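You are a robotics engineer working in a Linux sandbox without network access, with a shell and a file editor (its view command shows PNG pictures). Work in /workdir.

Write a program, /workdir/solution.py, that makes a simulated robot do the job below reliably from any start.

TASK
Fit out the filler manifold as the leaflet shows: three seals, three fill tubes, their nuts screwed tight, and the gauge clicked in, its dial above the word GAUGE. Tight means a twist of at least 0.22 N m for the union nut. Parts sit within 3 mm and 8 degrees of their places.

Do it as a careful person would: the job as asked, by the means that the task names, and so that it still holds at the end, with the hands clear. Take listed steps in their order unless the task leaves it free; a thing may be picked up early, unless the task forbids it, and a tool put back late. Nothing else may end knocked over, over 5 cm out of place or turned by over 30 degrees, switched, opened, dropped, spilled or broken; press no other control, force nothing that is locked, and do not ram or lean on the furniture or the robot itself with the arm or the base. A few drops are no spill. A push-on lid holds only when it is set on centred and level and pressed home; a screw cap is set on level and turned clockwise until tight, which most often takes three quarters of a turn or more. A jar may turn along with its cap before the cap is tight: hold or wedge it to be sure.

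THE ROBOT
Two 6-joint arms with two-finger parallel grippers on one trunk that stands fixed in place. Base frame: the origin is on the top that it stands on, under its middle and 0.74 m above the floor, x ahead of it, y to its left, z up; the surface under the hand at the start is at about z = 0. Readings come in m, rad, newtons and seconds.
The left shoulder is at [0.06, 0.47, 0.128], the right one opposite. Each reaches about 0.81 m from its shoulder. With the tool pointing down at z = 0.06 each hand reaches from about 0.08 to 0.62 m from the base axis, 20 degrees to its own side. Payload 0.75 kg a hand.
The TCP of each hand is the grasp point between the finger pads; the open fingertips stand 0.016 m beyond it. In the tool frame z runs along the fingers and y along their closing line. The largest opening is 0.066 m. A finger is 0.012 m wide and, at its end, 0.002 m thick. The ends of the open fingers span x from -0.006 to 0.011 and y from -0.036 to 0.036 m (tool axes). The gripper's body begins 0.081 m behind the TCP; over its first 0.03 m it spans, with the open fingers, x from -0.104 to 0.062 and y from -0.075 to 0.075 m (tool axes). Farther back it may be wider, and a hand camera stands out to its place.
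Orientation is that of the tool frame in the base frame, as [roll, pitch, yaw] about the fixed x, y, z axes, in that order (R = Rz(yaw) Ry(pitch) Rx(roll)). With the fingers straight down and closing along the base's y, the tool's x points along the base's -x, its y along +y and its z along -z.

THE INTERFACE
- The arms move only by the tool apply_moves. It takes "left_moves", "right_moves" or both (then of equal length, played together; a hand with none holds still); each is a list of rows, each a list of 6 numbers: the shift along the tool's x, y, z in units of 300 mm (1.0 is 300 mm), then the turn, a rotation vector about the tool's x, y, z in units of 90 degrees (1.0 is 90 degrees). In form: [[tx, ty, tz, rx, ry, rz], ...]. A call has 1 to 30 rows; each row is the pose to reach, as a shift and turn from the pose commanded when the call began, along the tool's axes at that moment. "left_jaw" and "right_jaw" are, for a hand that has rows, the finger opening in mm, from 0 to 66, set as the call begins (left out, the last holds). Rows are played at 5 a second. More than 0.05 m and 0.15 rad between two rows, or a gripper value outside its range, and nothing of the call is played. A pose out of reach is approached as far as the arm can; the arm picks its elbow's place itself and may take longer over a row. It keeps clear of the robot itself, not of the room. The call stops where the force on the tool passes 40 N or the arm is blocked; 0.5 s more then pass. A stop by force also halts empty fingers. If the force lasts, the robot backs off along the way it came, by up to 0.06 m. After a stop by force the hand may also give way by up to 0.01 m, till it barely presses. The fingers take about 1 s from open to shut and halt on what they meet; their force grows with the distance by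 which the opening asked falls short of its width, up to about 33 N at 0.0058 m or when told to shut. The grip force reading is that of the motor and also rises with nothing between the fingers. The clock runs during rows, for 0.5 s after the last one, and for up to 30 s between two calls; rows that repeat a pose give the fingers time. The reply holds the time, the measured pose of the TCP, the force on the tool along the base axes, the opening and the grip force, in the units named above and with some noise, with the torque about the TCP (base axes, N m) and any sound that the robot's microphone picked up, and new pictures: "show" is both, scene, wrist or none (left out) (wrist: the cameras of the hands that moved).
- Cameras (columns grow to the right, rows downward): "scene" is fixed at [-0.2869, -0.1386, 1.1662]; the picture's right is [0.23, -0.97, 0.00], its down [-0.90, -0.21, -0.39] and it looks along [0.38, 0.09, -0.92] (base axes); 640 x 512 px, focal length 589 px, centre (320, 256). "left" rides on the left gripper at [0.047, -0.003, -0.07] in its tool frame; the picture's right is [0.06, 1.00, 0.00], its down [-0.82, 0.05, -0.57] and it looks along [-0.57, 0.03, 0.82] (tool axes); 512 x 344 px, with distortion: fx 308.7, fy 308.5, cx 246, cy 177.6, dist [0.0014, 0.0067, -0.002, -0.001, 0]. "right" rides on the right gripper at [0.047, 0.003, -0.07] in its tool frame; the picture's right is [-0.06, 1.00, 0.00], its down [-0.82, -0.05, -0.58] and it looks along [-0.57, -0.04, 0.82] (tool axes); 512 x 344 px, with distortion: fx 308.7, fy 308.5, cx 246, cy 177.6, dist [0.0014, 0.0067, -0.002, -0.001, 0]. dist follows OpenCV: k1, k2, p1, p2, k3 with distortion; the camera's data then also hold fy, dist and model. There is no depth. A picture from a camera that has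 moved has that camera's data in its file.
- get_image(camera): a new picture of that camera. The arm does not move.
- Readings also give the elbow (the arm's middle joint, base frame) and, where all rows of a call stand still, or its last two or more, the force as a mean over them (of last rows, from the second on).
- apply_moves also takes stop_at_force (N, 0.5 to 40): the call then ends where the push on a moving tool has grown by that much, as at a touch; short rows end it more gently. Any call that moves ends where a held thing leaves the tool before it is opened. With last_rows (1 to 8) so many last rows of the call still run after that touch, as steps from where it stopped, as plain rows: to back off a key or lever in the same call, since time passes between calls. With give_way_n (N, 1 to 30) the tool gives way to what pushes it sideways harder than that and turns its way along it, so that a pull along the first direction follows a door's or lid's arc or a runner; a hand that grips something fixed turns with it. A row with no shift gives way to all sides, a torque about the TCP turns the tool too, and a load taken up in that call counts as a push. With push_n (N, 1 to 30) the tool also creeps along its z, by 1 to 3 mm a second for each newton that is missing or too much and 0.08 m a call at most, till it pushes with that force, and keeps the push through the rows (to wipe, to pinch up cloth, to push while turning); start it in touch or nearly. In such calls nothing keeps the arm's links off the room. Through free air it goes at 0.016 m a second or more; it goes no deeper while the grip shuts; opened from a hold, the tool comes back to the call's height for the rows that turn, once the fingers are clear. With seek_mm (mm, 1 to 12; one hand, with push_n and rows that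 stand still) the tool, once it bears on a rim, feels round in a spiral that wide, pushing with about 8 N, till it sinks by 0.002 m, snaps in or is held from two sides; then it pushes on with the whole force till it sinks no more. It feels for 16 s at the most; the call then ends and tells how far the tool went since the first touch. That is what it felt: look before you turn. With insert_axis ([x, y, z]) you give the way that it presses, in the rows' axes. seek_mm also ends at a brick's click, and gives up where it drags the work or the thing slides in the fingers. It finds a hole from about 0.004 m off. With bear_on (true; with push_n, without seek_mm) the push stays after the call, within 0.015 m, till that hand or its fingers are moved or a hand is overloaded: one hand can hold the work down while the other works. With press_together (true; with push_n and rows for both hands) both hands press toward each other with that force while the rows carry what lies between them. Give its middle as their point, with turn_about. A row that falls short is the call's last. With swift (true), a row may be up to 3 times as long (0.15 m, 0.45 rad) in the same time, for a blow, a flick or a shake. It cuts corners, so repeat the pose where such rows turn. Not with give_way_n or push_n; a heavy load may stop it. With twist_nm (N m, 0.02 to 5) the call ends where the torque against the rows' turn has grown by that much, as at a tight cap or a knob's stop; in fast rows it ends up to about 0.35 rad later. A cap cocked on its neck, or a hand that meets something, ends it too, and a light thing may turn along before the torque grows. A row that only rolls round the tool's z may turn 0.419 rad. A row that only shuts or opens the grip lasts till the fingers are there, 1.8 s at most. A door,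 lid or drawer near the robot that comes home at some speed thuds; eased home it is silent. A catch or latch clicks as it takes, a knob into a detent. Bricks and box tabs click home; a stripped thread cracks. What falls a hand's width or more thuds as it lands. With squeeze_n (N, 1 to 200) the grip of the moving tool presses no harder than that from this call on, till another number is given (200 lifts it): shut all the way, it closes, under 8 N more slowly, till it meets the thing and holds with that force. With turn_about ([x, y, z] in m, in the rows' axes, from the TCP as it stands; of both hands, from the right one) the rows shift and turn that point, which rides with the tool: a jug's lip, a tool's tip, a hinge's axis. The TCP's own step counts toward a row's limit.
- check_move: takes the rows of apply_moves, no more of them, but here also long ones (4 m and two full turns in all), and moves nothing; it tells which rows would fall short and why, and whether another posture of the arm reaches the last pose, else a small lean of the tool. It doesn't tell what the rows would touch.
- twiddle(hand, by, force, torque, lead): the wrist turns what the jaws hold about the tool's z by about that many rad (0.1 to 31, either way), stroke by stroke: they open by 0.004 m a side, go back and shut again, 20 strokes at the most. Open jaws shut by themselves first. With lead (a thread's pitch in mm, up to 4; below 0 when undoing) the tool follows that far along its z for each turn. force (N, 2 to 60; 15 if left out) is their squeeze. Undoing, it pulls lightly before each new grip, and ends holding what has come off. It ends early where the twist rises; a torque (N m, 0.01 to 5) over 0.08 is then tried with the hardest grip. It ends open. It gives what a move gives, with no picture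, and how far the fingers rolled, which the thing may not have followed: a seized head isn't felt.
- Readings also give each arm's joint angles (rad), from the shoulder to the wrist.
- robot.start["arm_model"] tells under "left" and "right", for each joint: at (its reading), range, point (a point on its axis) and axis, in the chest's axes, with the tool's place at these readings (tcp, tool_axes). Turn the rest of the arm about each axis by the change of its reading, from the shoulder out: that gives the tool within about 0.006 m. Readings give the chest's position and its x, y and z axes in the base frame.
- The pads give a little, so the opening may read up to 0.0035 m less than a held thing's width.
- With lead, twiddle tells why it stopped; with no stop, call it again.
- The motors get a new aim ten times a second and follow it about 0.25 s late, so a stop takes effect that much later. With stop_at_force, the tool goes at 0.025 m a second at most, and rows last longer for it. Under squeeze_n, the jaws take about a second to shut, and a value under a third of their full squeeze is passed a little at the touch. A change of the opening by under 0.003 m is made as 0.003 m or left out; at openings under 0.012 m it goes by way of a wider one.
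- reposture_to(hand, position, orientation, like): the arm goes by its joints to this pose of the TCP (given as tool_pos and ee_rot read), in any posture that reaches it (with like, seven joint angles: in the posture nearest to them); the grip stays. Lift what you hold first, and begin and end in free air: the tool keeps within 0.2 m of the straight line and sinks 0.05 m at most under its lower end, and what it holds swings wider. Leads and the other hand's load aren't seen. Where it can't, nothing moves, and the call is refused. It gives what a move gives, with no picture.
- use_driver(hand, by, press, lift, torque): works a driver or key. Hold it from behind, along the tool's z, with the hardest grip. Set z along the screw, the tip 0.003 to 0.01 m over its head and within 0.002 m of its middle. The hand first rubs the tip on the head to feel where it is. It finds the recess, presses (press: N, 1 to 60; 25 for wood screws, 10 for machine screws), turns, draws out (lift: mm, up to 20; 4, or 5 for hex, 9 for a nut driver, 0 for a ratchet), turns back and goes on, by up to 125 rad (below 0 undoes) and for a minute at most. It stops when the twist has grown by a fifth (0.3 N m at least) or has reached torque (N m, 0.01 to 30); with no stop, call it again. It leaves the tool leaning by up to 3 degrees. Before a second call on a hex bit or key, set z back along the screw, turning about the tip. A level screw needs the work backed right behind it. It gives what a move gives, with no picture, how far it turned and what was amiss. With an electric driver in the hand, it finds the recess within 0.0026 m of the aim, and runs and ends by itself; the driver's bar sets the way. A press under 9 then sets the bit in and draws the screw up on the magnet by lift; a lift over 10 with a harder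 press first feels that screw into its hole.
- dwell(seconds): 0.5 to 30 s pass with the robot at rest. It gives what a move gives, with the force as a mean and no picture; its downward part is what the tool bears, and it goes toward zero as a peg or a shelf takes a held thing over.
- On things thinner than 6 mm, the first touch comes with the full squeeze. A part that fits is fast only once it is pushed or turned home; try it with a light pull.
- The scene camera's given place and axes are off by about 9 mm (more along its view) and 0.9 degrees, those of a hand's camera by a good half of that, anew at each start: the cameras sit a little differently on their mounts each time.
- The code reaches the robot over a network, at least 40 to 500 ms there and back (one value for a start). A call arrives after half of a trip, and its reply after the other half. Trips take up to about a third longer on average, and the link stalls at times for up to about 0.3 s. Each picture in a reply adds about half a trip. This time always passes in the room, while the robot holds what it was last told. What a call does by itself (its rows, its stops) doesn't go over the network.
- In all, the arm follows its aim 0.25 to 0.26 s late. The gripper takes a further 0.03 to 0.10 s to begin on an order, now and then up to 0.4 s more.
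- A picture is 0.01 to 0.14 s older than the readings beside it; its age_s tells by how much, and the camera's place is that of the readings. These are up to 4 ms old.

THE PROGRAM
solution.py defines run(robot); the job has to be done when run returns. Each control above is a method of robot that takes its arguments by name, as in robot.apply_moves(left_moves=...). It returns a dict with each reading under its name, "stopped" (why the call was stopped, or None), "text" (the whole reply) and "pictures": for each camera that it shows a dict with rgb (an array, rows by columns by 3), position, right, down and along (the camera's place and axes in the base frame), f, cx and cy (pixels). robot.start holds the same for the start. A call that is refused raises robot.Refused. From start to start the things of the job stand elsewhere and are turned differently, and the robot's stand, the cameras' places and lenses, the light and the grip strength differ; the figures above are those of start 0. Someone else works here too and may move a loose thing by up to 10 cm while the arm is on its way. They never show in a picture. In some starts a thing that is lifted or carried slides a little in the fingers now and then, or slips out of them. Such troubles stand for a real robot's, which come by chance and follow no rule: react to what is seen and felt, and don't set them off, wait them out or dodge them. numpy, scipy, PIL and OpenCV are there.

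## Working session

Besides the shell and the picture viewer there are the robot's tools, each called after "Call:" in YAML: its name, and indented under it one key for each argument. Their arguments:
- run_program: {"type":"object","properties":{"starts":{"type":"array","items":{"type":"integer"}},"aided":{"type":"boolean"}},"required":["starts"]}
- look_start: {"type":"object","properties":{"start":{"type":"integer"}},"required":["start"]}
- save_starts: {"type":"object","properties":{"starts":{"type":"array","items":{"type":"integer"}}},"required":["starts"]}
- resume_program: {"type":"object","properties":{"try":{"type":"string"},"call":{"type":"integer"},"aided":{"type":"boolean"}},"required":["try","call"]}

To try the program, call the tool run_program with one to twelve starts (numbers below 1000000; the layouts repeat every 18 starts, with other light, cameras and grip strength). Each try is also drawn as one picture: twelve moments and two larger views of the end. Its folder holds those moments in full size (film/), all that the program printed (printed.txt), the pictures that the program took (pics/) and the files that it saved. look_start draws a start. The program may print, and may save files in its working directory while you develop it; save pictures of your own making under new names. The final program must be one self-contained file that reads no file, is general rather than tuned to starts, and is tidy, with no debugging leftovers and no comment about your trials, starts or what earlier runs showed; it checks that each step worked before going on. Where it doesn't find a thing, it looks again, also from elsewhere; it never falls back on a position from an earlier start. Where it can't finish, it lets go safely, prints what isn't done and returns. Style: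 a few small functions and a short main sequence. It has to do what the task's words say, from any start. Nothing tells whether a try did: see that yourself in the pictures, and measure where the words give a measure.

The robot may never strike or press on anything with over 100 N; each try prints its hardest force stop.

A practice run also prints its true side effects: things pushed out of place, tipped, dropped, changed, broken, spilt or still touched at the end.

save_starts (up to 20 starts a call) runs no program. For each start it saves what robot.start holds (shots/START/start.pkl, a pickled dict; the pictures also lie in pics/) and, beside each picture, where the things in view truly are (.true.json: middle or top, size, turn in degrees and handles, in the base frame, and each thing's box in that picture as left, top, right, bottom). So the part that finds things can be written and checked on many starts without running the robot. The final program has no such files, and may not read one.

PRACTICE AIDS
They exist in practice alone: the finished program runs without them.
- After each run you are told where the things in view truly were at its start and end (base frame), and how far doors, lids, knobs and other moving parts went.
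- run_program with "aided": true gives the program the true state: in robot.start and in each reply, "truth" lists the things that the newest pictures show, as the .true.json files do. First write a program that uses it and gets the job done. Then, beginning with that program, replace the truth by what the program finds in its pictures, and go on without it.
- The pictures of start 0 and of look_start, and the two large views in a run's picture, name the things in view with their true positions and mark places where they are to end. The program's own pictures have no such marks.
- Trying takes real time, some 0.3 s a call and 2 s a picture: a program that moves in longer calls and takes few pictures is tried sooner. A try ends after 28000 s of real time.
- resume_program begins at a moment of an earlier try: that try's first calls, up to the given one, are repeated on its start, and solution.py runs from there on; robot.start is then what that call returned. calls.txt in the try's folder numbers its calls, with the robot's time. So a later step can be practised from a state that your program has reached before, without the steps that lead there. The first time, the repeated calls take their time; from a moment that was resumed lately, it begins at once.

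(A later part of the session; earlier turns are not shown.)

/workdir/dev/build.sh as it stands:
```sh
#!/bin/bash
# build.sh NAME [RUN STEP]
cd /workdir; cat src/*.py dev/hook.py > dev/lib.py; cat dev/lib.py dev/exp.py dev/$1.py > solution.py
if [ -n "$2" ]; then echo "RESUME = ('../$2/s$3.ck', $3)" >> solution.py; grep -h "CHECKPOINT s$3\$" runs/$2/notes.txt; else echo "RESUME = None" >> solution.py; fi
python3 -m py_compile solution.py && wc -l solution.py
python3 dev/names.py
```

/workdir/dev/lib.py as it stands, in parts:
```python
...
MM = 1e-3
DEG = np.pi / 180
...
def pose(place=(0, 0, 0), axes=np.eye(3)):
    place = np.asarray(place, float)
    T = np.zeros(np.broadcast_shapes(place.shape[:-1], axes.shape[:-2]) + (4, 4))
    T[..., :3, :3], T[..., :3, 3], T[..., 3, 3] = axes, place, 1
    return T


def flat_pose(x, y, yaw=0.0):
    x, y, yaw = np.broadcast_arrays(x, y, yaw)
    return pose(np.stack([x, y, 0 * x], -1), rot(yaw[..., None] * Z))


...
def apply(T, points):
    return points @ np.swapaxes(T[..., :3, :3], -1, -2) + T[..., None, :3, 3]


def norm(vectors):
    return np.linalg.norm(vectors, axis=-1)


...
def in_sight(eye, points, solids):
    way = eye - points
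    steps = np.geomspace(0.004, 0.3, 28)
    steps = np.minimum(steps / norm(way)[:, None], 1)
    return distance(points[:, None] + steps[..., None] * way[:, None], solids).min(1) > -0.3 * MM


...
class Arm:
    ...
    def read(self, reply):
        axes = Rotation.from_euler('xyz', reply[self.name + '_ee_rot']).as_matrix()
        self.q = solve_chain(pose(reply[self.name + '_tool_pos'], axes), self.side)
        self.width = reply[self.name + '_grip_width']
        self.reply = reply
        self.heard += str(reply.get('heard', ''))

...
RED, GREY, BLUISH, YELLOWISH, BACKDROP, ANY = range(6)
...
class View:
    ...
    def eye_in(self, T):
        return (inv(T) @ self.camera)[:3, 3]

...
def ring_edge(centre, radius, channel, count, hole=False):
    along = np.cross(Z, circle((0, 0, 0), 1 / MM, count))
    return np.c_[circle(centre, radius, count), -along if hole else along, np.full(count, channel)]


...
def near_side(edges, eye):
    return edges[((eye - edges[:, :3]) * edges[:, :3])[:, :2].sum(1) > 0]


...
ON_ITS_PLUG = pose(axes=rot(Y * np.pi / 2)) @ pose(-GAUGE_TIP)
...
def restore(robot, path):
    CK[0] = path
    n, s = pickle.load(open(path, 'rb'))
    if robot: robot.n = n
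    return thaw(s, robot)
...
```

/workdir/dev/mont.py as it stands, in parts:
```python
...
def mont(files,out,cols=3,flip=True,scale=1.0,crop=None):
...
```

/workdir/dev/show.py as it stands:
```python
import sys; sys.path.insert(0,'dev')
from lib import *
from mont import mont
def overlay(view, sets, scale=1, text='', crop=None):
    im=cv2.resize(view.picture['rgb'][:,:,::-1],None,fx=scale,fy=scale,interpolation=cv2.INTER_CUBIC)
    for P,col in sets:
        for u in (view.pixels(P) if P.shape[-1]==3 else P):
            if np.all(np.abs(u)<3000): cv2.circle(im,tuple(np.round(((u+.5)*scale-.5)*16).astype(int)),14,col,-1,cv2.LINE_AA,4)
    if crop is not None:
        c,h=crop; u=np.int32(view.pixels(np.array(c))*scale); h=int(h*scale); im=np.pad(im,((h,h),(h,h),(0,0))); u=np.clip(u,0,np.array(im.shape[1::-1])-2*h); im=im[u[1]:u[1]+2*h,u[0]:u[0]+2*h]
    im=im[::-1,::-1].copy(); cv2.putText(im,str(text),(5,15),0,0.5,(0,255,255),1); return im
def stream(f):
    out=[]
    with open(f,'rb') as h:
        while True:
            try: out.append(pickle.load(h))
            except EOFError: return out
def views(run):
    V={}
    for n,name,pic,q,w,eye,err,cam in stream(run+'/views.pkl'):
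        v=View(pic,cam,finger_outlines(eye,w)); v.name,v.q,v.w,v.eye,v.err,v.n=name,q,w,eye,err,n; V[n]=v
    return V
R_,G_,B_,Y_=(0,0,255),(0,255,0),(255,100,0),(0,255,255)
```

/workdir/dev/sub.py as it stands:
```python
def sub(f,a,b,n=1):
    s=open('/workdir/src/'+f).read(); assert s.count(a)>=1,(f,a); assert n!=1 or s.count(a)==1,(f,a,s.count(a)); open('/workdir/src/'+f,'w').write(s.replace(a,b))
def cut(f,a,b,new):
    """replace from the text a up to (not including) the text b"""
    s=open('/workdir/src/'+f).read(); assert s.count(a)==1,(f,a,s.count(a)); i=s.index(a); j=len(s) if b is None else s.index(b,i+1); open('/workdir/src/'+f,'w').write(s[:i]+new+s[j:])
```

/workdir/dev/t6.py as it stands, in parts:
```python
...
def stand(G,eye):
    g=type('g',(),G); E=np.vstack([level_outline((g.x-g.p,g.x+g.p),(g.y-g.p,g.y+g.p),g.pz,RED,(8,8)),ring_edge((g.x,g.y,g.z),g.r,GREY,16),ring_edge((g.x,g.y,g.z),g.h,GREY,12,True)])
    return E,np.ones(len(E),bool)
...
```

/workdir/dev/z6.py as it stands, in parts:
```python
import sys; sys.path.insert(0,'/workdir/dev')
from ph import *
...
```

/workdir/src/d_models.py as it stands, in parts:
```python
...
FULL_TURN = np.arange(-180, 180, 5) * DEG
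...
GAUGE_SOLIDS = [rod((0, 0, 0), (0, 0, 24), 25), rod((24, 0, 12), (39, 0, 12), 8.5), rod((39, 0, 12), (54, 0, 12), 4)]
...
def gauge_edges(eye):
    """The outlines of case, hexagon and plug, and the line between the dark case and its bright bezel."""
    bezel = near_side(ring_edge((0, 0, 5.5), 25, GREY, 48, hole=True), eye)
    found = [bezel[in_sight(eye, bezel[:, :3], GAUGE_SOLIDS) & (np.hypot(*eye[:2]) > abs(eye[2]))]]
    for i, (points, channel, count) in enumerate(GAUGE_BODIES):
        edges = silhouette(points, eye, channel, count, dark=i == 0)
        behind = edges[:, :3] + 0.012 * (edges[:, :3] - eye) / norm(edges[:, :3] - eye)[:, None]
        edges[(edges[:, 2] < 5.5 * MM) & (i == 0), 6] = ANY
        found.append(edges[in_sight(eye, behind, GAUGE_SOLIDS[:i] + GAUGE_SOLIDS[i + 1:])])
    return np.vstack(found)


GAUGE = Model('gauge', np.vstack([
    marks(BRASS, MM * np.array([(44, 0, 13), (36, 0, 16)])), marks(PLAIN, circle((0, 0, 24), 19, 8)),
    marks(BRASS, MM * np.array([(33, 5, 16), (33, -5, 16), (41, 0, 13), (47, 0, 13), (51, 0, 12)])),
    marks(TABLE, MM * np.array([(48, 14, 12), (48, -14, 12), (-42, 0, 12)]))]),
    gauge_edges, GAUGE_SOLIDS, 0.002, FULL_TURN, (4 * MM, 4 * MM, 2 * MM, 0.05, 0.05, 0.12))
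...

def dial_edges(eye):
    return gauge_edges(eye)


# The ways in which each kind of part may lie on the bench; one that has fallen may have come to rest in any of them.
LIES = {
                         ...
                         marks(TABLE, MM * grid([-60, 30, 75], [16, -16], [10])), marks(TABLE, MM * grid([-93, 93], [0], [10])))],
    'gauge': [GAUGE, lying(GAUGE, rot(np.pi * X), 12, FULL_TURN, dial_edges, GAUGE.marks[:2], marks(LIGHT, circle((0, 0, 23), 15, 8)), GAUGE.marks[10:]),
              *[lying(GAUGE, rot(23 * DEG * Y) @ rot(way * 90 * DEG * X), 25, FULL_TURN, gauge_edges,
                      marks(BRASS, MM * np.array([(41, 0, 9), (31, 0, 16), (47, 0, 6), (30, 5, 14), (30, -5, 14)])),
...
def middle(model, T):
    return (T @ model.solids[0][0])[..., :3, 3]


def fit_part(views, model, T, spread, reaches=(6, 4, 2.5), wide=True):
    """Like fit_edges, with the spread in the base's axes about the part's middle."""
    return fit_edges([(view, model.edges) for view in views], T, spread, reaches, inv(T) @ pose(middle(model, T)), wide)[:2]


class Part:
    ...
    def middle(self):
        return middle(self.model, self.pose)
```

```bash
cd /workdir && python3 - <<'E'
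import sys; sys.path.insert(0,'/workdir/dev')
from sub import *
sub('src/d_models.py','''    """The outlines of case, hexagon and plug, and the line between the dark case and its bright bezel."""
    bezel = near_side(ring_edge((0, 0, 5.5), 25, GREY, 48, hole=True), eye)
    found = [bezel[in_sight(eye, bezel[:, :3], GAUGE_SOLIDS) & (np.hypot(*eye[:2]) > abs(eye[2]))]]
''','''    """The outlines of case, hexagon, plug and dial, and the line between the dark case and its bright bezel."""
    bezel = near_side(ring_edge((0, 0, 5.5), 25, GREY, 48, hole=True), eye)
    found = [bezel[in_sight(eye, bezel[:, :3], GAUGE_SOLIDS) & (np.hypot(*eye[:2]) > abs(eye[2]))]]
    if eye[2] < -0.25 * norm(eye):
        found += [ring_edge((0, 0, 0), 21.4, ANY, 36), ring_edge((0, 0, 0), 2.4, GREY, 8)]
''')
sub('src/d_models.py','''def dial_edges(eye):
    return gauge_edges(eye)


''','')
sub('src/d_models.py','FULL_TURN, dial_edges,','FULL_TURN, gauge_edges,')
E
dev/build.sh full; cat > dev/a1.py <<'E'
import sys; sys.path.insert(0,'dev')
from show import *
run='runs/035_start54'; V=views(run); ims=[]
calls={c[0]:c for c in stream(run+'/calls.pkl')}
st=restore(None,run+'/s1.ck')
for n in (158,159):
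    v=V[n]
    T0=st.stand@pose(16.5*MM*Z)
    best=None
    for yaw in FULL_TURN[::2]:
        T=T0@flat_pose(0,0,yaw)@ON_ITS_PLUG
        T1,s=fit_part([v],GAUGE,T,[2*MM,2*MM,1.2*MM,.01,.01,.15],wide=False)
        if best is None or s>best[0]: best=s,T1,yaw
    s,T,yaw=best
    print(n,s,yaw/DEG,middle(GAUGE,T)/MM, T0[:3,3]/MM, v.eye_in(T)/MM)
    ims.append(overlay(v,[(apply(T,gauge_edges(v.eye_in(T))[:,:3]),R_)],3,'%d %.2f'%(n,s),(middle(GAUGE,T),130)))
mont(ims,2)
E
python3 dev/a1.py; cat dev/mont.py
```

```text
1853 solution.py
158 0.9259259259259259 20.0 [ 280.147 -390.002   70.414] [ 279.824 -388.912   16.092] [-48.293   7.759 -83.014]
159 1.0 29.999999999999996 [ 279.689 -389.915   70.008] [ 279.824 -388.912   16.092] [-26.732   5.331 -82.147]
import sys,cv2,numpy as np,glob,os
def mont(files,out,cols=3,flip=True,scale=1.0,crop=None):
    ims=[]
    for f in files:
        im=cv2.imread(f) if isinstance(f,str) else f
        if crop: im=im[crop[1]:crop[3],crop[0]:crop[2]]
        if flip and isinstance(f,str) and 'scene' not in f: im=im[::-1,::-1].copy()
        if isinstance(f,str) and 'scene' in f and not crop: im=cv2.resize(im,(430,344)); im=np.pad(im,((0,0),(0,82),(0,0)))
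        if scale!=1: im=cv2.resize(im,None,fx=scale,fy=scale,interpolation=cv2.INTER_CUBIC)
        im=im.copy()
        if isinstance(f,str): cv2.putText(im,os.path.basename(f)[:-4],(5,15),0,0.5,(0,255,255),1)
        ims.append(im)
    while len(ims)%cols: ims.append(np.zeros_like(ims[0]))
    cv2.imwrite(out,np.vstack([np.hstack(ims[i:i+cols]) for i in range(0,len(ims),cols)]))
if __name__=='__main__':
    d=sys.argv[1]; cols=int(sys.argv[2]); sc=float(sys.argv[3])
    fs=[]
    for n in sys.argv[4:]:
        g=sorted(glob.glob(f'{d}/pics/{n}*.png')); fs+=g
    mont(fs,'v/m.png',cols,scale=sc)Traceback (most recent call last):
  File "<stdin>", line 3, in <module>
  File "/workdir/dev/sub.py", line 2, in sub
    s=open('/workdir/src/'+f).read(); assert s.count(a)>=1,(f,a); assert n!=1 or s.count(a)==1,(f,a,s.count(a)); open('/workdir/src/'+f,'w').write(s.replace(a,b))
      ~~~~^^^^^^^^^^^^^^^^^^^
FileNotFoundError: [Errno 2] No such file or directory: '/workdir/src/src/d_models.py'
Traceback (most recent call last):
  File "/workdir/dev/a1.py", line 17, in <module>
    mont(ims,2)
    ~~~~^^^^^^^
  File "/workdir/dev/mont.py", line 14, in mont
    cv2.imwrite(out,np.vstack([np.hstack(ims[i:i+cols]) for i in range(0,len(ims),cols)]))
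    ~~~~~~~~~~~^^^^^^^^^^^^^^^^^^^^^^^^^^^^^^^^^^^^^^^^^^^^^^^^^^^^^^^^^^^^^^^^^^^^^^^^^^^
cv2.error: OpenCV(4.12.0) :-1: error: (-5:Bad argument) in function 'imwrite'
> Overload resolution failed:
>  - Expected 'filename' to be a str or path-like object
>  - Expected 'filename' to be a str or path-like object
```

```bash
cd /workdir && python3 - <<'E'
import sys; sys.path.insert(0,'/workdir/dev')
from sub import *
sub('d_models.py','''    """The outlines of case, hexagon and plug, and the line between the dark case and its bright bezel."""
    bezel = near_side(ring_edge((0, 0, 5.5), 25, GREY, 48, hole=True), eye)
    found = [bezel[in_sight(eye, bezel[:, :3], GAUGE_SOLIDS) & (np.hypot(*eye[:2]) > abs(eye[2]))]]
''','''    """The outlines of case, hexagon, plug and dial, and the line between the dark case and its bright bezel."""
    bezel = near_side(ring_edge((0, 0, 5.5), 25, GREY, 48, hole=True), eye)
    found = [bezel[in_sight(eye, bezel[:, :3], GAUGE_SOLIDS) & (np.hypot(*eye[:2]) > abs(eye[2]))]]
    if eye[2] < -0.25 * norm(eye):
        found += [ring_edge((0, 0, 0), 21.4, ANY, 36), ring_edge((0, 0, 0), 2.4, GREY, 8)]
''')
sub('d_models.py','''def dial_edges(eye):
    return gauge_edges(eye)


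''','')
sub('d_models.py','FULL_TURN, dial_edges,','FULL_TURN, gauge_edges,')
E
dev/build.sh full; sed -i "s/^mont(ims,2)/mont(ims,'v\/m.png',2)/" dev/a1.py; python3 dev/a1.py
```

```text
1851 solution.py
158 0.8148148148148148 -150.0 [ 279.049 -388.337   70.5  ] [ 279.824 -388.912   16.092] [-46.849  -6.166 105.836]
159 0.8888888888888888 -150.0 [ 278.869 -388.549   70.13 ] [ 279.824 -388.912   16.092] [-25.349  -4.338 104.962]
```

```bash
cd /workdir && sed -i 's/for yaw in FULL_TURN\[::2\]:/for yaw in np.arange(10,45,5)*DEG:/' dev/a1.py && python3 dev/a1.py
```

```text
158 0.8125 35.0 [ 279.5   -388.7     71.013] [ 279.824 -388.912   16.092] [-46.141   7.045 -82.385]
159 0.6533333333333333 25.0 [ 279.501 -389.686   70.03 ] [ 279.824 -388.912   16.092] [-26.126   4.214 -82.079]
```

View /workdir/v/m.png

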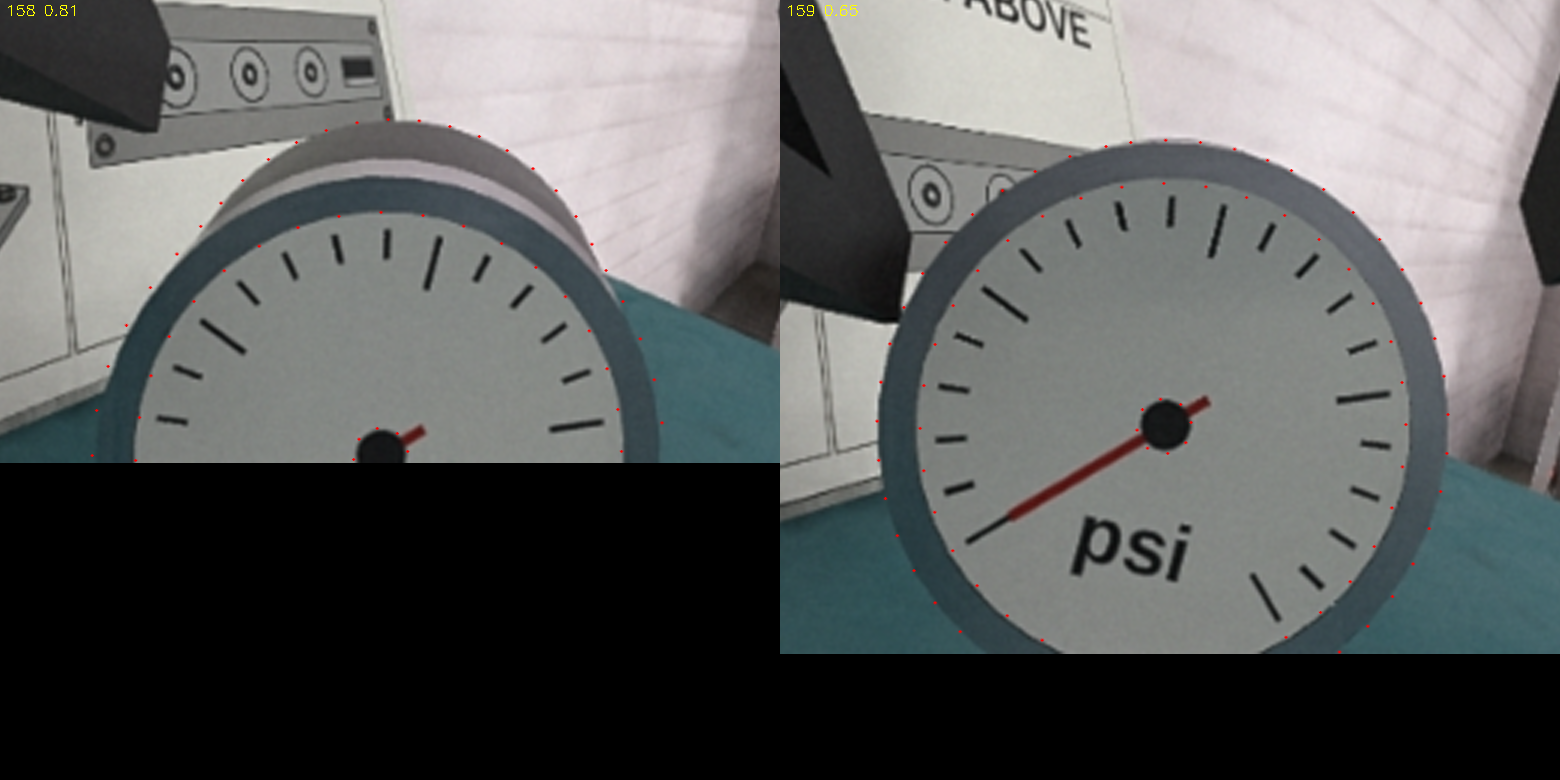

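```bash
cd /workdir && sed -i 's/ring_edge((0, 0, 0), 21.4, ANY, 36), ring_edge((0, 0, 0), 2.4, GREY, 8)/ring_edge((0, 0, 0), 21.9, GREY, 36), ring_edge((0, 0, 0), 2.2, GREY, 8, hole=True)/' src/d_models.py && dev/build.sh full && python3 dev/a1.py && sed -i 's/21.9, GREY, 36), ring_edge((0, 0, 0), 2.2, GREY, 8, hole=True)/21.9, GREY, 36, hole=True), ring_edge((0, 0, 0), 2.2, GREY, 8)/' src/d_models.py && dev/build.sh full && python3 dev/a1.py; grep -h "again gauge" runs/032_*/notes.txt | cut -c1-140 | head -60
```

```text
1851 solution.py
158 0.5 25.0 [ 280.264 -390.243   70.424] [ 279.824 -388.912   16.092] [-48.124   7.826 -83.357]
159 0.49333333333333335 25.0 [ 279.685 -389.914   70.009] [ 279.824 -388.912   16.092] [-26.744   5.276 -82.144]
1851 solution.py
158 0.9574468085106383 25.0 [ 280.177 -390.097   70.406] [ 279.824 -388.912   16.092] [-48.509   7.593 -83.02 ]
159 1.0 20.0 [ 279.776 -390.054   69.97 ] [ 279.824 -388.912   16.092] [-26.222   5.389 -82.462]
[542] again gauge 0.875 0.8333 [-0.223 -0.882  0.392 -7.945 28.352  2.024]
[543] again gauge 0.9138 0.8 [ 0.052  0.015 -0.733 -2.231 -3.811  3.222]
[563] again gauge 0.9783 1 [-3.903 -1.143  0.338  1.075 -3.721 -0.242]
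[564] again gauge 0.7536 1 [-0.536  0.937 -0.094 -1.096  2.513 -6.366]
[527] again gauge 0.84 0.9999 [-0.216  0.434  1.283 36.571 -7.926  4.147]
[528] again gauge 0.8219 1.0 [-0.133  0.609  0.574 28.488  5.334 -1.274]
[541] again gauge 0.9565 0.8333 [  2.007   0.3     2.327  13.553 -33.443  -6.305]
[542] again gauge 0.9242 0.8333 [  0.001  -0.253  -0.456  -5.411 -12.814  -0.026]
[568] again gauge 0.9362 1 [-4.635 -1.747 -1.224 -5.682 -6.687  0.099]
[569] again gauge 0.9444 1 [ 1.03  -0.522 -0.288 -4.589  5.408  0.301]
[561] again gauge 0.9077 0.8283 [  3.936   0.948   2.986  26.789 -78.465  13.325]
[562] again gauge 0.9683 0.833 [ -0.018  -0.419  -0.251   0.291 -15.562   0.627]
[588] again gauge 0.9286 1 [-3.571 -1.796 -1.004  3.725  5.02  -0.213]
[589] again gauge 0.9623 1 [ 0.725  0.164 -0.041  2.399 -6.763 -0.984]
[525] again gauge 0.8679 0.8 [  2.137  -4.192   3.344 -23.256 -25.478  -3.108]
[526] again gauge 0.8103 0.8 [-0.206 -0.121  0.043 -5.016 -6.077  0.596]
[545] again gauge 0.8571 1 [-3.837 -3.604 -0.854 11.956  3.681  0.392]
[546] again gauge 0.9153 1 [ 0.409  0.089 -0.193 -2.585 -6.437 -0.009]
[542] again gauge 0.9867 0.8979 [ -1.595  -0.029   1.222 -41.186 -83.823 -12.721]
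[543] again gauge 0.9844 0.7903 [ -0.104  -0.241  -0.315 -18.38  -26.323   0.641]
[601] again gauge 0.8837 1 [ -4.716  -2.547  -0.672 -22.535   1.473  -0.127]
[602] again gauge 0.9286 1 [ 1.296  0.131  0.032  1.118 -3.598 -0.307]
[561] again gauge 0.9231 0.8387 [ -1.812   1.401   0.66   16.913 -33.745   2.427]
[562] again gauge 0.8933 0.8152 [  0.048   0.166  -0.291   2.685 -11.332  -0.82 ]
[583] again gauge 0.9268 1 [-2.779 -2.736 -0.95   0.398  0.227 -0.146]
[584] again gauge 0.8033 1 [-0.573  1.198 -0.089 -4.163  2.232  0.716]
[538] again gauge 0.9286 0.7333 [  2.411   5.301   5.664  54.768  17.715 -26.094]
[539] again gauge 0.9211 0.7 [ 0.121  0.489 -0.041  9.626 -1.01  -2.361]
[540] again gauge 0.8913 0.7333 [-0.89   0.187 -0.589 12.937 43.114 15.746]
[560] again gauge 0.5143 1 [-0.56  -6.536 -1.144 51.835 -8.915 -0.613]
[561] again gauge 0.9459 1 [-4.105 -5.18   0.82  -3.808 -5.41   0.891]
[562] again gauge 0.9487 1 [-0.24  -0.296 -0.034  4.08  -2.241  0.693]
[563] again gauge 0.9592 1 [ 0.551 -0.389 -0.259 -5.069  9.041  0.23 ]
[521] again gauge 0.9103 1.0 [ -3.08   -0.984   1.82  -16.105  34.061  20.268]
[522] again gauge 0.9701 0.9 [  1.284   0.33   -0.714   8.516 -65.602  -0.682]
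[552] again gauge 0.8684 1 [ -3.7    -3.805  -1.031 -34.785   6.185  -0.135]
[553] again gauge 0.9796 1 [ 0.188  0.471  0.091  4.526 -3.039  1.071]
[562] again gauge 0.8923 0.8333 [ 2.047 -3.999  3.212  1.158 48.003 45.154]
[563] again gauge 0.8154 0.8333 [  0.285  -0.002  -0.497   3.191 -19.12    2.863]
[585] again gauge 0.9592 1 [-4.501 -1.702 -1.096  0.624  2.193  0.03 ]
[586] again gauge 0.6757 1 [-0.474  0.374  0.349  9.325 -7.029 -2.88 ]
```

```bash
cd /workdir && cat > dev/a2.py <<'E'
import sys,glob,re; sys.path.insert(0,'dev')
from show import *
import lib; lib.note=lambda *a:None
for run in sorted(glob.glob('runs/032_*')+glob.glob('runs/029_*')):
    try: st=restore(None,run+'/s13.ck')
    except Exception as e: continue
    ns=[int(m.group(1)) for m in re.finditer(r'\[(\d+)\] again gauge [\d.]+ (?!1 )',open(run+'/notes.txt').read())][:2]
    if not ns: continue
    V=views(run); g=[p for p in st.parts if p.model is GAUGE]
    if not g: continue
    T0=g[0].pose
    tr=[t for c in stream(run+'/calls.pkl') if c[0]==ns[0] for t in c[3].get('truth',[]) if t['name']=='pressure gauge']
    yaw=np.arctan2(T0[1,0],T0[0,0]); Tl=flat_pose(*T0[:2,3],yaw); out=[]
    for n in ns:
        v=V[n]
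        Ta,sa=fit_part([v],GAUGE,Tl,[4*MM,4*MM,1.2*MM,.003,.003,.12])
        Tb,sb=fit_part([v],GAUGE,Ta,[4*MM,4*MM,2*MM,.06,.06,.12])
        out.append('%.2f z%.1f | %.2f tilt %.1f'%(sa,Ta[2,3]/MM,sb,np.degrees(np.arccos(Tb[2,2])))); Tl=Ta
    print(run[5:],int(run.split('start')[1])%18,tr and tr[0]['tilt'],out)
E
python3 dev/a2.py
```

```text
029_start10 10 90 ['0.89 z1.2 | 0.93 tilt 2.6', '0.93 z1.3 | 0.93 tilt 0.3']
029_start11 11 90 ['0.90 z1.9 | 0.88 tilt 1.5', '0.92 z1.6 | 0.92 tilt 0.3']
029_start14 14 90 ['0.86 z1.8 | 0.94 tilt 4.4', '0.88 z1.8 | 0.97 tilt 4.2']
029_start20 2 90 ['0.91 z1.1 | 0.87 tilt 1.7', '0.85 z1.1 | 0.96 tilt 2.8']
029_start33 15 90 ['0.88 z1.4 | 0.89 tilt 0.4', '0.80 z0.9 | 0.86 tilt 1.1']
029_start35 17 90 ['0.91 z1.5 | 0.91 tilt 1.1', '0.79 z1.6 | 0.84 tilt 3.0']
029_start8 8 90 ['0.89 z1.5 | 0.90 tilt 2.9', '0.87 z1.1 | 0.85 tilt 0.8']
032_start54 0 90 ['0.88 z1.4 | 0.88 tilt 0.2', '0.91 z0.8 | 0.91 tilt 0.0']
032_start55 1 90 ['0.89 z1.0 | 0.91 tilt 0.4', '0.81 z1.6 | 0.82 tilt 0.6']
032_start56 2 90 ['0.92 z1.1 | 0.92 tilt 3.7', '0.94 z0.9 | 0.97 tilt 3.4']
032_start57 3 99 ['0.48 z2.6 | 0.87 tilt 7.5', '0.58 z4.7 | 0.75 tilt 4.6']
032_start58 4 90 ['0.95 z1.5 | 1.00 tilt 2.9', '0.89 z1.5 | 0.97 tilt 4.2']
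032_start59 5 90 ['0.88 z0.9 | 0.92 tilt 1.6', '0.89 z1.1 | 0.91 tilt 1.1']
032_start60 6 85 ['0.63 z3.7 | 0.90 tilt 9.9', '0.61 z5.3 | 0.84 tilt 7.9']
032_start62 8 90 ['0.90 z1.6 | 0.90 tilt 1.1', '0.88 z1.3 | 0.98 tilt 4.5']
032_start65 11 90 ['0.86 z1.9 | 0.86 tilt 0.6', '0.82 z1.5 | 0.82 tilt 0.6']
```

```bash
cd /workdir && grep -h "\] tight" runs/03[2-5]_*/notes.txt runs/029_*/notes.txt | awk '{printf "%.2f/%.2f ", $3, $4}'; echo; grep -h "again nut" runs/035_*/notes.txt | awk '$4<0.62' | cut -c1-120 | head -30; grep -h "TROUBLE" runs/035_*/notes.txt | cut -c1-150
```

```text
3.06/0.45 3.06/0.46 3.10/0.43 3.07/0.44 3.04/0.46 3.06/0.49 3.06/0.43 3.10/0.45 3.11/0.47 3.10/0.44 3.04/0.43 3.08/0.44 3.10/0.43 3.04/0.48 3.09/0.48 3.04/0.51 3.08/0.48 3.10/0.45 3.06/0.54 3.05/0.43 3.10/0.44 3.09/0.46 3.04/0.44 3.04/0.46 3.10/0.43 3.04/0.43 3.10/0.48 3.10/0.49 3.06/0.43 3.09/0.50 3.10/0.50 3.11/0.44 3.15/0.50 3.08/0.43 3.09/0.46 3.11/0.45 3.06/0.44 3.06/0.44 3.05/0.47 3.06/0.43 3.06/0.46 3.04/0.42 3.10/0.48 3.11/0.46 3.08/0.52 3.04/0.45 3.09/0.43 3.08/0.48 3.04/0.44 3.08/0.42 3.10/0.43 3.04/0.45 3.11/0.50 3.03/0.42 3.12/0.49 3.08/0.47 3.07/0.45 3.08/0.46 3.03/0.42 3.03/0.44 3.04/0.48 3.04/0.47 3.09/0.46 3.01/0.48 3.05/0.45 3.04/0.42 3.06/0.47 3.10/0.44 3.03/0.46 3.04/0.44 3.05/0.47 
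[76] again nut 0.5273 1 [ 0.217 -0.503  5.056  8.564  6.629 -0.738]
[543] again nut 0.1875 0.628 [-35.69   30.812  -0.616  -0.     -0.001  -0.   ]
[673] again nut 0.575 1 [ -0.312   8.74  -18.194 -26.904  -8.289   0.088]
[674] again nut 0.5 1 [-1.639  0.243 -0.664 -9.281 -9.753  0.115]
[675] again nut 0.6 1 [-3.421  1.557 -1.289 27.017 15.239  0.65 ]
[764] again nut 0.4706 1 [ -0.333  -0.521   1.558 -12.901  -5.507   0.079]
[776] again nut 0.5556 1 [-0.08  -1.457 -2.667 28.989 -1.338  0.281]
[777] again nut 0.5882 1 [  0.119  -0.022   1.002   0.238 -11.743  -0.662]
[793] again nut 0.5862 1 [ 0.182 -1.722 -2.595 17.075  1.032 -0.653]
[794] again nut 0.3462 1 [-1.894  1.399  5.72  69.274  6.831  0.497]
[808] again nut 0.55 1 [-1.119  0.18  -0.227  3.175  3.318  0.019]
[102] again nut 0.6129 1 [ -1.332  -1.213   6.574 -12.369  -8.017   0.511]
[103] again nut 0.6154 1 [  -0.79    -2.152    3.673 -123.1    -24.498    0.416]
[104] again nut 0.2449 1 [  1.964  -0.015   1.279 -48.604 -19.102   0.213]
[519] again nut 0.56 1 [ 0.239  0.042 -2.451 16.519  1.409 -0.019]
[520] again nut 0.4717 1 [ -0.478   0.081   1.668  -3.855 -30.83    0.462]
[537] again nut 0.5135 1 [-0.139  0.287  0.039 16.951 -1.989 -0.62 ]
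[538] again nut 0.4833 1 [  1.862   1.321  -3.855 136.832  -7.26   -2.124]
[360] again nut 0.0 0.3238 [-0.  0.  0.  0. -0. -0.]
[363] again nut 0.0 0.3238 [ 0. -0. -0. -0. -0.  0.]
[486] again nut 0.5185 1 [ -0.809  -2.     -4.737 -95.722  -9.294  -1.184]
[595] again nut 0.28 1 [ -0.619  -0.36   -1.241 -12.615  -5.507  -0.502]
[600] again nut 0.0 0.2931 [ 0.  0. -0.  0.  0. -0.]
[714] again nut 0.1667 1 [  -2.048    6.676   -8.794 -128.722   -1.54     0.951]
[734] again nut 0.5319 1 [ -0.259  -0.534   1.646 -40.917  -0.088   1.059]
[336] again nut 0.0909 0.4098 [13.251  0.863 -0.708 -0.     0.    -0.   ]
[590] again nut 0.4348 1 [-0.082 -0.15  -0.665 -8.661 -1.587  0.41 ]
[57] TROUBLE toss the right arm was held up: stopped in row 7 (right hand): the held thing left the tool; the commanded pose is now the measured one
[233] TROUBLE toss the gauge did not go in
[543] TROUBLE fit_nut the nut is not where it was
[667] TROUBLE fit_nut the right arm has no free way
[669] TROUBLE fit_nut the right arm has no free way
[759] TROUBLE fit_nut the nut did not go in
[764] TROUBLE fit_nut the nut is not where it was
[782] TROUBLE fit_nut the right arm was held up: stopped in row 6 (right hand): the held thing left the tool; the commanded pose is now the measured o
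[794] TROUBLE fit_nut the nut is not where it was
[104] TROUBLE toss the nut is not where it was
[171] TROUBLE toss the right arm was held up: stopped in row 6 (right hand): the held thing left the tool; the commanded pose is now the measured one
[520] TROUBLE fit_nut the nut is not where it was
[538] TROUBLE fit_nut the nut is not where it was
[772] TROUBLE fit_gauge the right arm was held up: stopped in row 18 (right hand): the held thing left the tool; the commanded pose is now the measure
[776] TROUBLE fit_gauge the gauge is not where it was
[93] TROUBLE toss something is in the way of the nut
[136] TROUBLE toss something is in the way of the gauge
[185] TROUBLE fit_seal the seal is not where it was
[221] TROUBLE fit_seal the seal did not sit in its recess
[239] TROUBLE fit_seal the seal did not sit in its recess
[360] TROUBLE fit_nut the nut is not where it was
[363] TROUBLE fit_nut the nut is not where it was
[595] TROUBLE fit_nut the nut is not where it was
[600] TROUBLE fit_nut the nut is not where it was
[710] TROUBLE fit_nut the nut did not go in
[714] TROUBLE fit_nut the nut is not where it was
[99] TROUBLE toss no arm can carry the nut
[116] TROUBLE toss no arm can carry the tube
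[121] TROUBLE toss no arm can carry the gauge
[180] TROUBLE fit_seal no arm can carry the seal
[188] TROUBLE fit_seal no arm can carry the seal
[196] TROUBLE fit_seal no arm can carry the seal
[204] TROUBLE fit_seal no arm can carry the seal
[212] TROUBLE fit_seal no arm can carry the seal
[220] TROUBLE fit_seal no arm can carry the seal
[228] TROUBLE fit_seal no arm can carry the seal
[236] TROUBLE fit_seal no arm can carry the seal
[336] TROUBLE fit_nut the nut is not where it was
[590] TROUBLE fit_nut the nut is not where it was
[720] TROUBLE fit_gauge no arm can carry the gauge
[728] TROUBLE fit_gauge no arm can carry the gauge
[736] TROUBLE fit_gauge no arm can carry the gauge
[744] TROUBLE fit_gauge no arm can carry the gauge
[752] TROUBLE fit_gauge no arm can carry the gauge
[760] TROUBLE fit_gauge no arm can carry the gauge
[768] TROUBLE fit_gauge no arm can carry the gauge
[776] TROUBLE fit_gauge no arm can carry the gauge
```

```bash
cd /workdir && cat src/e_calib.py
```

```text
# ---------------------------------------------------------------- calibration

class Station:
    """What is known of the bench: the two arms, where the fixtures stand and where the parts lie."""

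    def __init__(self, robot):
        self.left, self.right = self.arms = Arm(robot, 'left'), Arm(robot, 'right')
        self.manifold = self.rack = self.stand = self.lost = None
        self.busy, self.mishaps = self.left, []
        self.fixtures = [box((-2000, 2000), (-2000, 2000), (0, 245)), box((480, 900), (-2000, 2000), (0, 2000))]
        self.parts = []

    def other(self, arm):
        return self.left if arm is self.right else self.right

    def solids(self, arm, but=None, other_arm=True):
        parts = [solid for part in self.parts if part is not but for solid in part.solids()]
        return ROBOT_SOLIDS + self.fixtures + parts + (self.other(arm).solids() if other_arm else [])

    def go(self, arm, q, **options):
        arm.travel(q, self.solids(arm), **options)

    def look(self, arm, q, **options):
        self.go(arm, q, rest=2, show='wrist', **options)
        return arm.view()

    def take_turn(self, arm):
        """Puts the other arm out of the way."""
        self.busy, idle = arm, self.other(arm)
        rest = idle.joints(pose((0.27, 0.47 * idle.side, 0.34), tool_axes(np.pi, -0.1)))
        if norm(idle.q - rest) > 0.3:
            self.go(idle, rest)


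def viewpoints(arm, solids, targets, ranges, yaws, pitches, margin=0.025):
    """Reachable, free joint readings at which the hand camera has a target just beyond the fingertips."""
    choice = grid(np.arange(len(targets)), ranges, yaws, pitches)
    axes = tool_axes(choice[:, 2], choice[:, 3])
    sight = np.array([0, 0, 0.035]) - arm.eye[:3, 3]
    spot = arm.eye[:3, 3] + choice[:, 1:2] * sight / norm(sight)
    q = arm.joints(pose(np.array(targets)[choice[:, 0].astype(int)] - np.einsum('nij,nj->ni', axes, spot), axes))
    q = q[arm.slack(q) > 0.04]
    return q[arm.clearance(q, solids) > margin]


def calibrate_eye(arm):
    """Finds where the hand camera sits relative to the fingers, from their outlines at several openings."""
    sights = []
    for opening in (0.044, 0.022, OPEN):
        arm.hold(6, jaw=opening, show='wrist')
        edges = finger_edges(arm.width)
        sights.append((View(arm.reply['pictures'][arm.name], arm.eye), lambda eye, edges=edges: edges))
    shifts = MM * grid(np.arange(-18, 19, 1.2), np.arange(-14, 15, 1.2), np.arange(-18, 19, 2.4))
    support = sum(edge_support(view, model(None), pose(), pose(shifts)) for view, model in sights)
    fingers, share, _ = fit_edges(sights, pose(shifts[np.argmax(support)]), [0.01] * 3 + [0.005] * 3, (6, 4, 2.5))
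    note('eye', arm.name, share, to_twist(fingers) / MM)
    if share > 0.5:
        arm.eye = inv(fingers) @ arm.eye
    return share > 0.5


def solve_errors(station):
    """Fits both arms' errors and the manifold's place to all sightings of it."""
    count = len(ERROR_SPREAD)

    def residuals(x):
        parts = [x[3:]]
        for arm, errors in zip(station.arms, x[3:].reshape(2, count) * ERROR_SPREAD):
            if arm.sightings:
                q, seen, weight = map(np.array, zip(*arm.sightings))
                twist = to_twist(inv(true_pose(q, arm.side, errors) @ arm.eye @ seen) @ flat_pose(*x[:3]))
                parts.append(np.einsum('nij,nj->ni', weight, twist).ravel())
        return np.concatenate(parts)

    x = np.r_[to_twist(station.manifold)[[0, 1, 5]], *[arm.errors / ERROR_SPREAD for arm in station.arms]]
    result = least_squares(residuals, x, loss='soft_l1', f_scale=3, x_scale='jac', max_nfev=25)
    station.manifold = flat_pose(*result.x[:3])
    station.left.errors, station.right.errors = result.x[3:].reshape(2, count) * ERROR_SPREAD
    note('solve', result.x[:3], 'rms', np.sqrt(np.mean(result.fun[2 * count:] ** 2)), abs(result.fun[2 * count:]).max())


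def match_manifold(view, guess, span):
    """Fits the manifold to a picture in which it may lie up to span radians off its guess."""
    edges = manifold_edges(view.eye_in(guess))
    steps = np.arange(-span, span + 1e-6, 0.009)
    turns = view.camera @ pose(axes=rot(grid(steps, steps, steps[::2]))) @ inv(view.camera)
    start = turns[np.argmax(edge_support(view, edges[::3], guess, turns @ guess))] @ guess
    spread = [0.03] * 3 + [0.1] * 3
    T = fit_edges([(view, manifold_edges)], start, spread, (12, 8, 5))[0]
    across = edges[np.abs(edges[:, 4]) < 0.9]
    slides = T @ pose(np.outer(np.arange(-0.05, 0.05, MM), Y))
    T, share, covariance = fit_edges([(view, manifold_edges)], slides[np.argmax(edge_support(view, across, T, slides))], spread, (6, 4, 2.5))
    return T, min(share, 0.1 + fit_edges([(view, lambda eye: across)], T, [1e-6] * 6, [2.5])[1]), covariance


def sight_manifold(station, arm, view):
    """Adds what this picture shows of the manifold to the calibration; says whether it showed it."""
    fits = []
    if station.manifold is not None:
        fits.append(match_manifold(view, station.manifold, 0.12 if len(arm.sightings) < 4 else 0.036))
    if not arm.sightings:
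        guesses = search(view, MANIFOLD, 0.6, 2)
        fits += [match_manifold(view, guess, 0.045) for guess in guesses]
    T, share, covariance = max(fits, key=lambda fit: fit[1], default=(None, 0, None))
    note('sight', arm.name, len(fits), share, None if T is None else to_twist(T) / MM)
    if share < 0.68 or np.sum(view.shows(apply(T, MANIFOLD_EDGES[:, :3]))) < 50:
        return False
    covariance = 4 * covariance + np.diag([0.25 * MM] * 3 + [0.06 * DEG] * 3) ** 2
    arm.sightings.append((arm.q, inv(view.camera) @ T, np.linalg.cholesky(inv(covariance)).T))
    arm.pictures.append(view.picture)
    if station.manifold is None:
        station.manifold = flat_pose(*to_twist(T)[[0, 1, 5]])
    solve_errors(station)
    return True


def find_manifold(station, arm):
    """Looks along the bench from above until the hand camera is calibrated and has seen the manifold."""
    eye_known = False
    for x, y, yaw in ((0.17, 0.05, 60), (0.08, 0.05, 70), (0.25, 0.1, 50), (0.15, -0.05, 80), (0.15, 0.15, 40)):
        middle = (x, -0.03 + y * arm.side, 0.14) if station.manifold is None else station.manifold[:3, 3] + (x - 0.17, y * arm.side - 0.07, 0.14)
        options = viewpoints(arm, station.solids(arm), [middle], (0.33, 0.3), -arm.side * DEG * (yaw + np.array([0, 15, -15, 30, -30])), DEG * np.array([45, 35, 55]))
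        if len(options):
            station.look(arm, options[0])
            eye_known = eye_known or calibrate_eye(arm)
            if eye_known and sight_manifold(station, arm, arm.view()):
                return
    raise Trouble(f'the {arm.name} hand camera did not find the manifold')


def error_slopes(arm, q):
    """How the tool's pose at q, in steps of what can be seen, changes with each of the arm's errors."""
    base = inv(arm.tool(q))
    slopes = [to_twist(base @ true_pose(q, arm.side, arm.errors + step)) / 0.01 for step in 0.01 * np.diag(ERROR_SPREAD)]
    return np.stack(slopes, -1) / np.repeat([0.3 * MM, 0.12 * DEG], 3)[:, None]


def calibrate(station, arm, wanted=11):
    """Views the manifold from the postures about which the arm's calibration is least sure."""
    station.take_turn(arm)
    find_manifold(station, arm)
    tried = [arm.q]
    while len(arm.sightings) < wanted and len(tried) < 2 * wanted:
        floor = 235 if len(arm.sightings) < 4 else 180
        station.fixtures = placed(station.manifold, [box((-900, 900), (-900, 900), (0, floor)), box((170, 900), (-900, 900), (0, 270)), WALL])
        targets = apply(station.manifold, MM * grid([0], [-110, -40, 40], [137]))
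        q = viewpoints(arm, station.solids(arm), targets, (0.17, 0.22, 0.3), np.arange(0, 360, 25) * DEG, np.array([-10, 5, 20, 40, 60]) * DEG)
        known = error_slopes(arm, np.array(tried)).reshape(-1, len(ERROR_SPREAD))
        slopes = error_slopes(arm, q)
        doubt = np.einsum('nij,jk,nik->n', slopes, inv(known.T @ known + np.eye(len(ERROR_SPREAD))), slopes)
        pull = 1.5 if len(arm.sightings) < 3 else 0.12
        best = q[np.argmax(np.log(doubt) - pull * norm(q - arm.q))]
        tried.append(best)
        with contextlib.suppress(Trouble):
            sight_manifold(station, arm, station.look(arm, best))
    if len(arm.sightings) < wanted - 3:
        raise Trouble(f'the {arm.name} arm could not be calibrated')
```

```bash
cd /workdir && grep -l "no free way" runs/03*/notes.txt; awk -F'[][]' '$2>=655 && $2<=680' runs/035_start54/notes.txt | cut -c1-190
```

```text
runs/035_start54/notes.txt
[655] settle 1 [ 0.289 -0.048  0.203]
[656] shut 0.0392 [-0.284  0.254 -0.753]
[659] in hand [0.56, 0.59, 0.8] [-4.317 -0.669 18.844  5.031 96.522 -7.874] w 0.0392 TRUE (array([  0.8,  -0.1, -23.3]), 92) 
[660] in hand [0.68, 0.68, 0.62] [-0.216 -0.053  0.081  0.11  20.669 -1.558] w 0.0392 TRUE (array([  0.5,  -0.5, -22.2]), 98) 
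[664] settle 3 [ 0.504 -0.159  0.157]
[667] plan nut -1.3305 right pitch 44.0 [0.969 0.167 2.345 0.828 1.17  0.67 ] [ 1.547  0.39   1.432 -0.81   1.447  1.748]
[667] TROUBLE fit_nut the right arm has no free way
[669] plan nut -1.3305 right pitch 44.0 [0.969 0.167 2.345 0.828 1.17  0.67 ] [ 1.547  0.39   1.432 -0.81   1.447  1.748]
[669] plan nut -1.3305 right pitch 44.0 [0.969 0.167 2.345 0.828 1.17  0.67 ] [ 1.547  0.39   1.432 -0.81   1.447  1.748]
[669] TROUBLE fit_nut the right arm has no free way
[671] plan nut -1.3305 right pitch 44.0 [0.969 0.167 2.345 0.828 1.17  0.67 ] [ 1.547  0.39   1.432 -0.81   1.447  1.748]
[671] plan nut -1.3305 right pitch 44.0 [0.969 0.167 2.345 0.828 1.17  0.67 ] [ 1.547  0.39   1.432 -0.81   1.447  1.748]
[673] again nut 0.575 1 [ -0.312   8.74  -18.194 -26.904  -8.289   0.088]
[674] again nut 0.5 1 [-1.639  0.243 -0.664 -9.281 -9.753  0.115]
[675] again nut 0.6 1 [-3.421  1.557 -1.289 27.017 15.239  0.65 ]
[677] settle 1 [0.122 0.131 0.111]
[678] shut 0.0384 [ 0.137  0.816 -0.588]
[680] in hand [0.56, 0.38, 0.5] [-0.598 -0.068 -0.705 -7.95  14.472  8.399] w 0.0384 TRUE (array([ 6.3, -2.8, -0.7]), 1) 
[680] drift 0.0 [0. 0. 0.] [0.8  0.8  0.15]
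```

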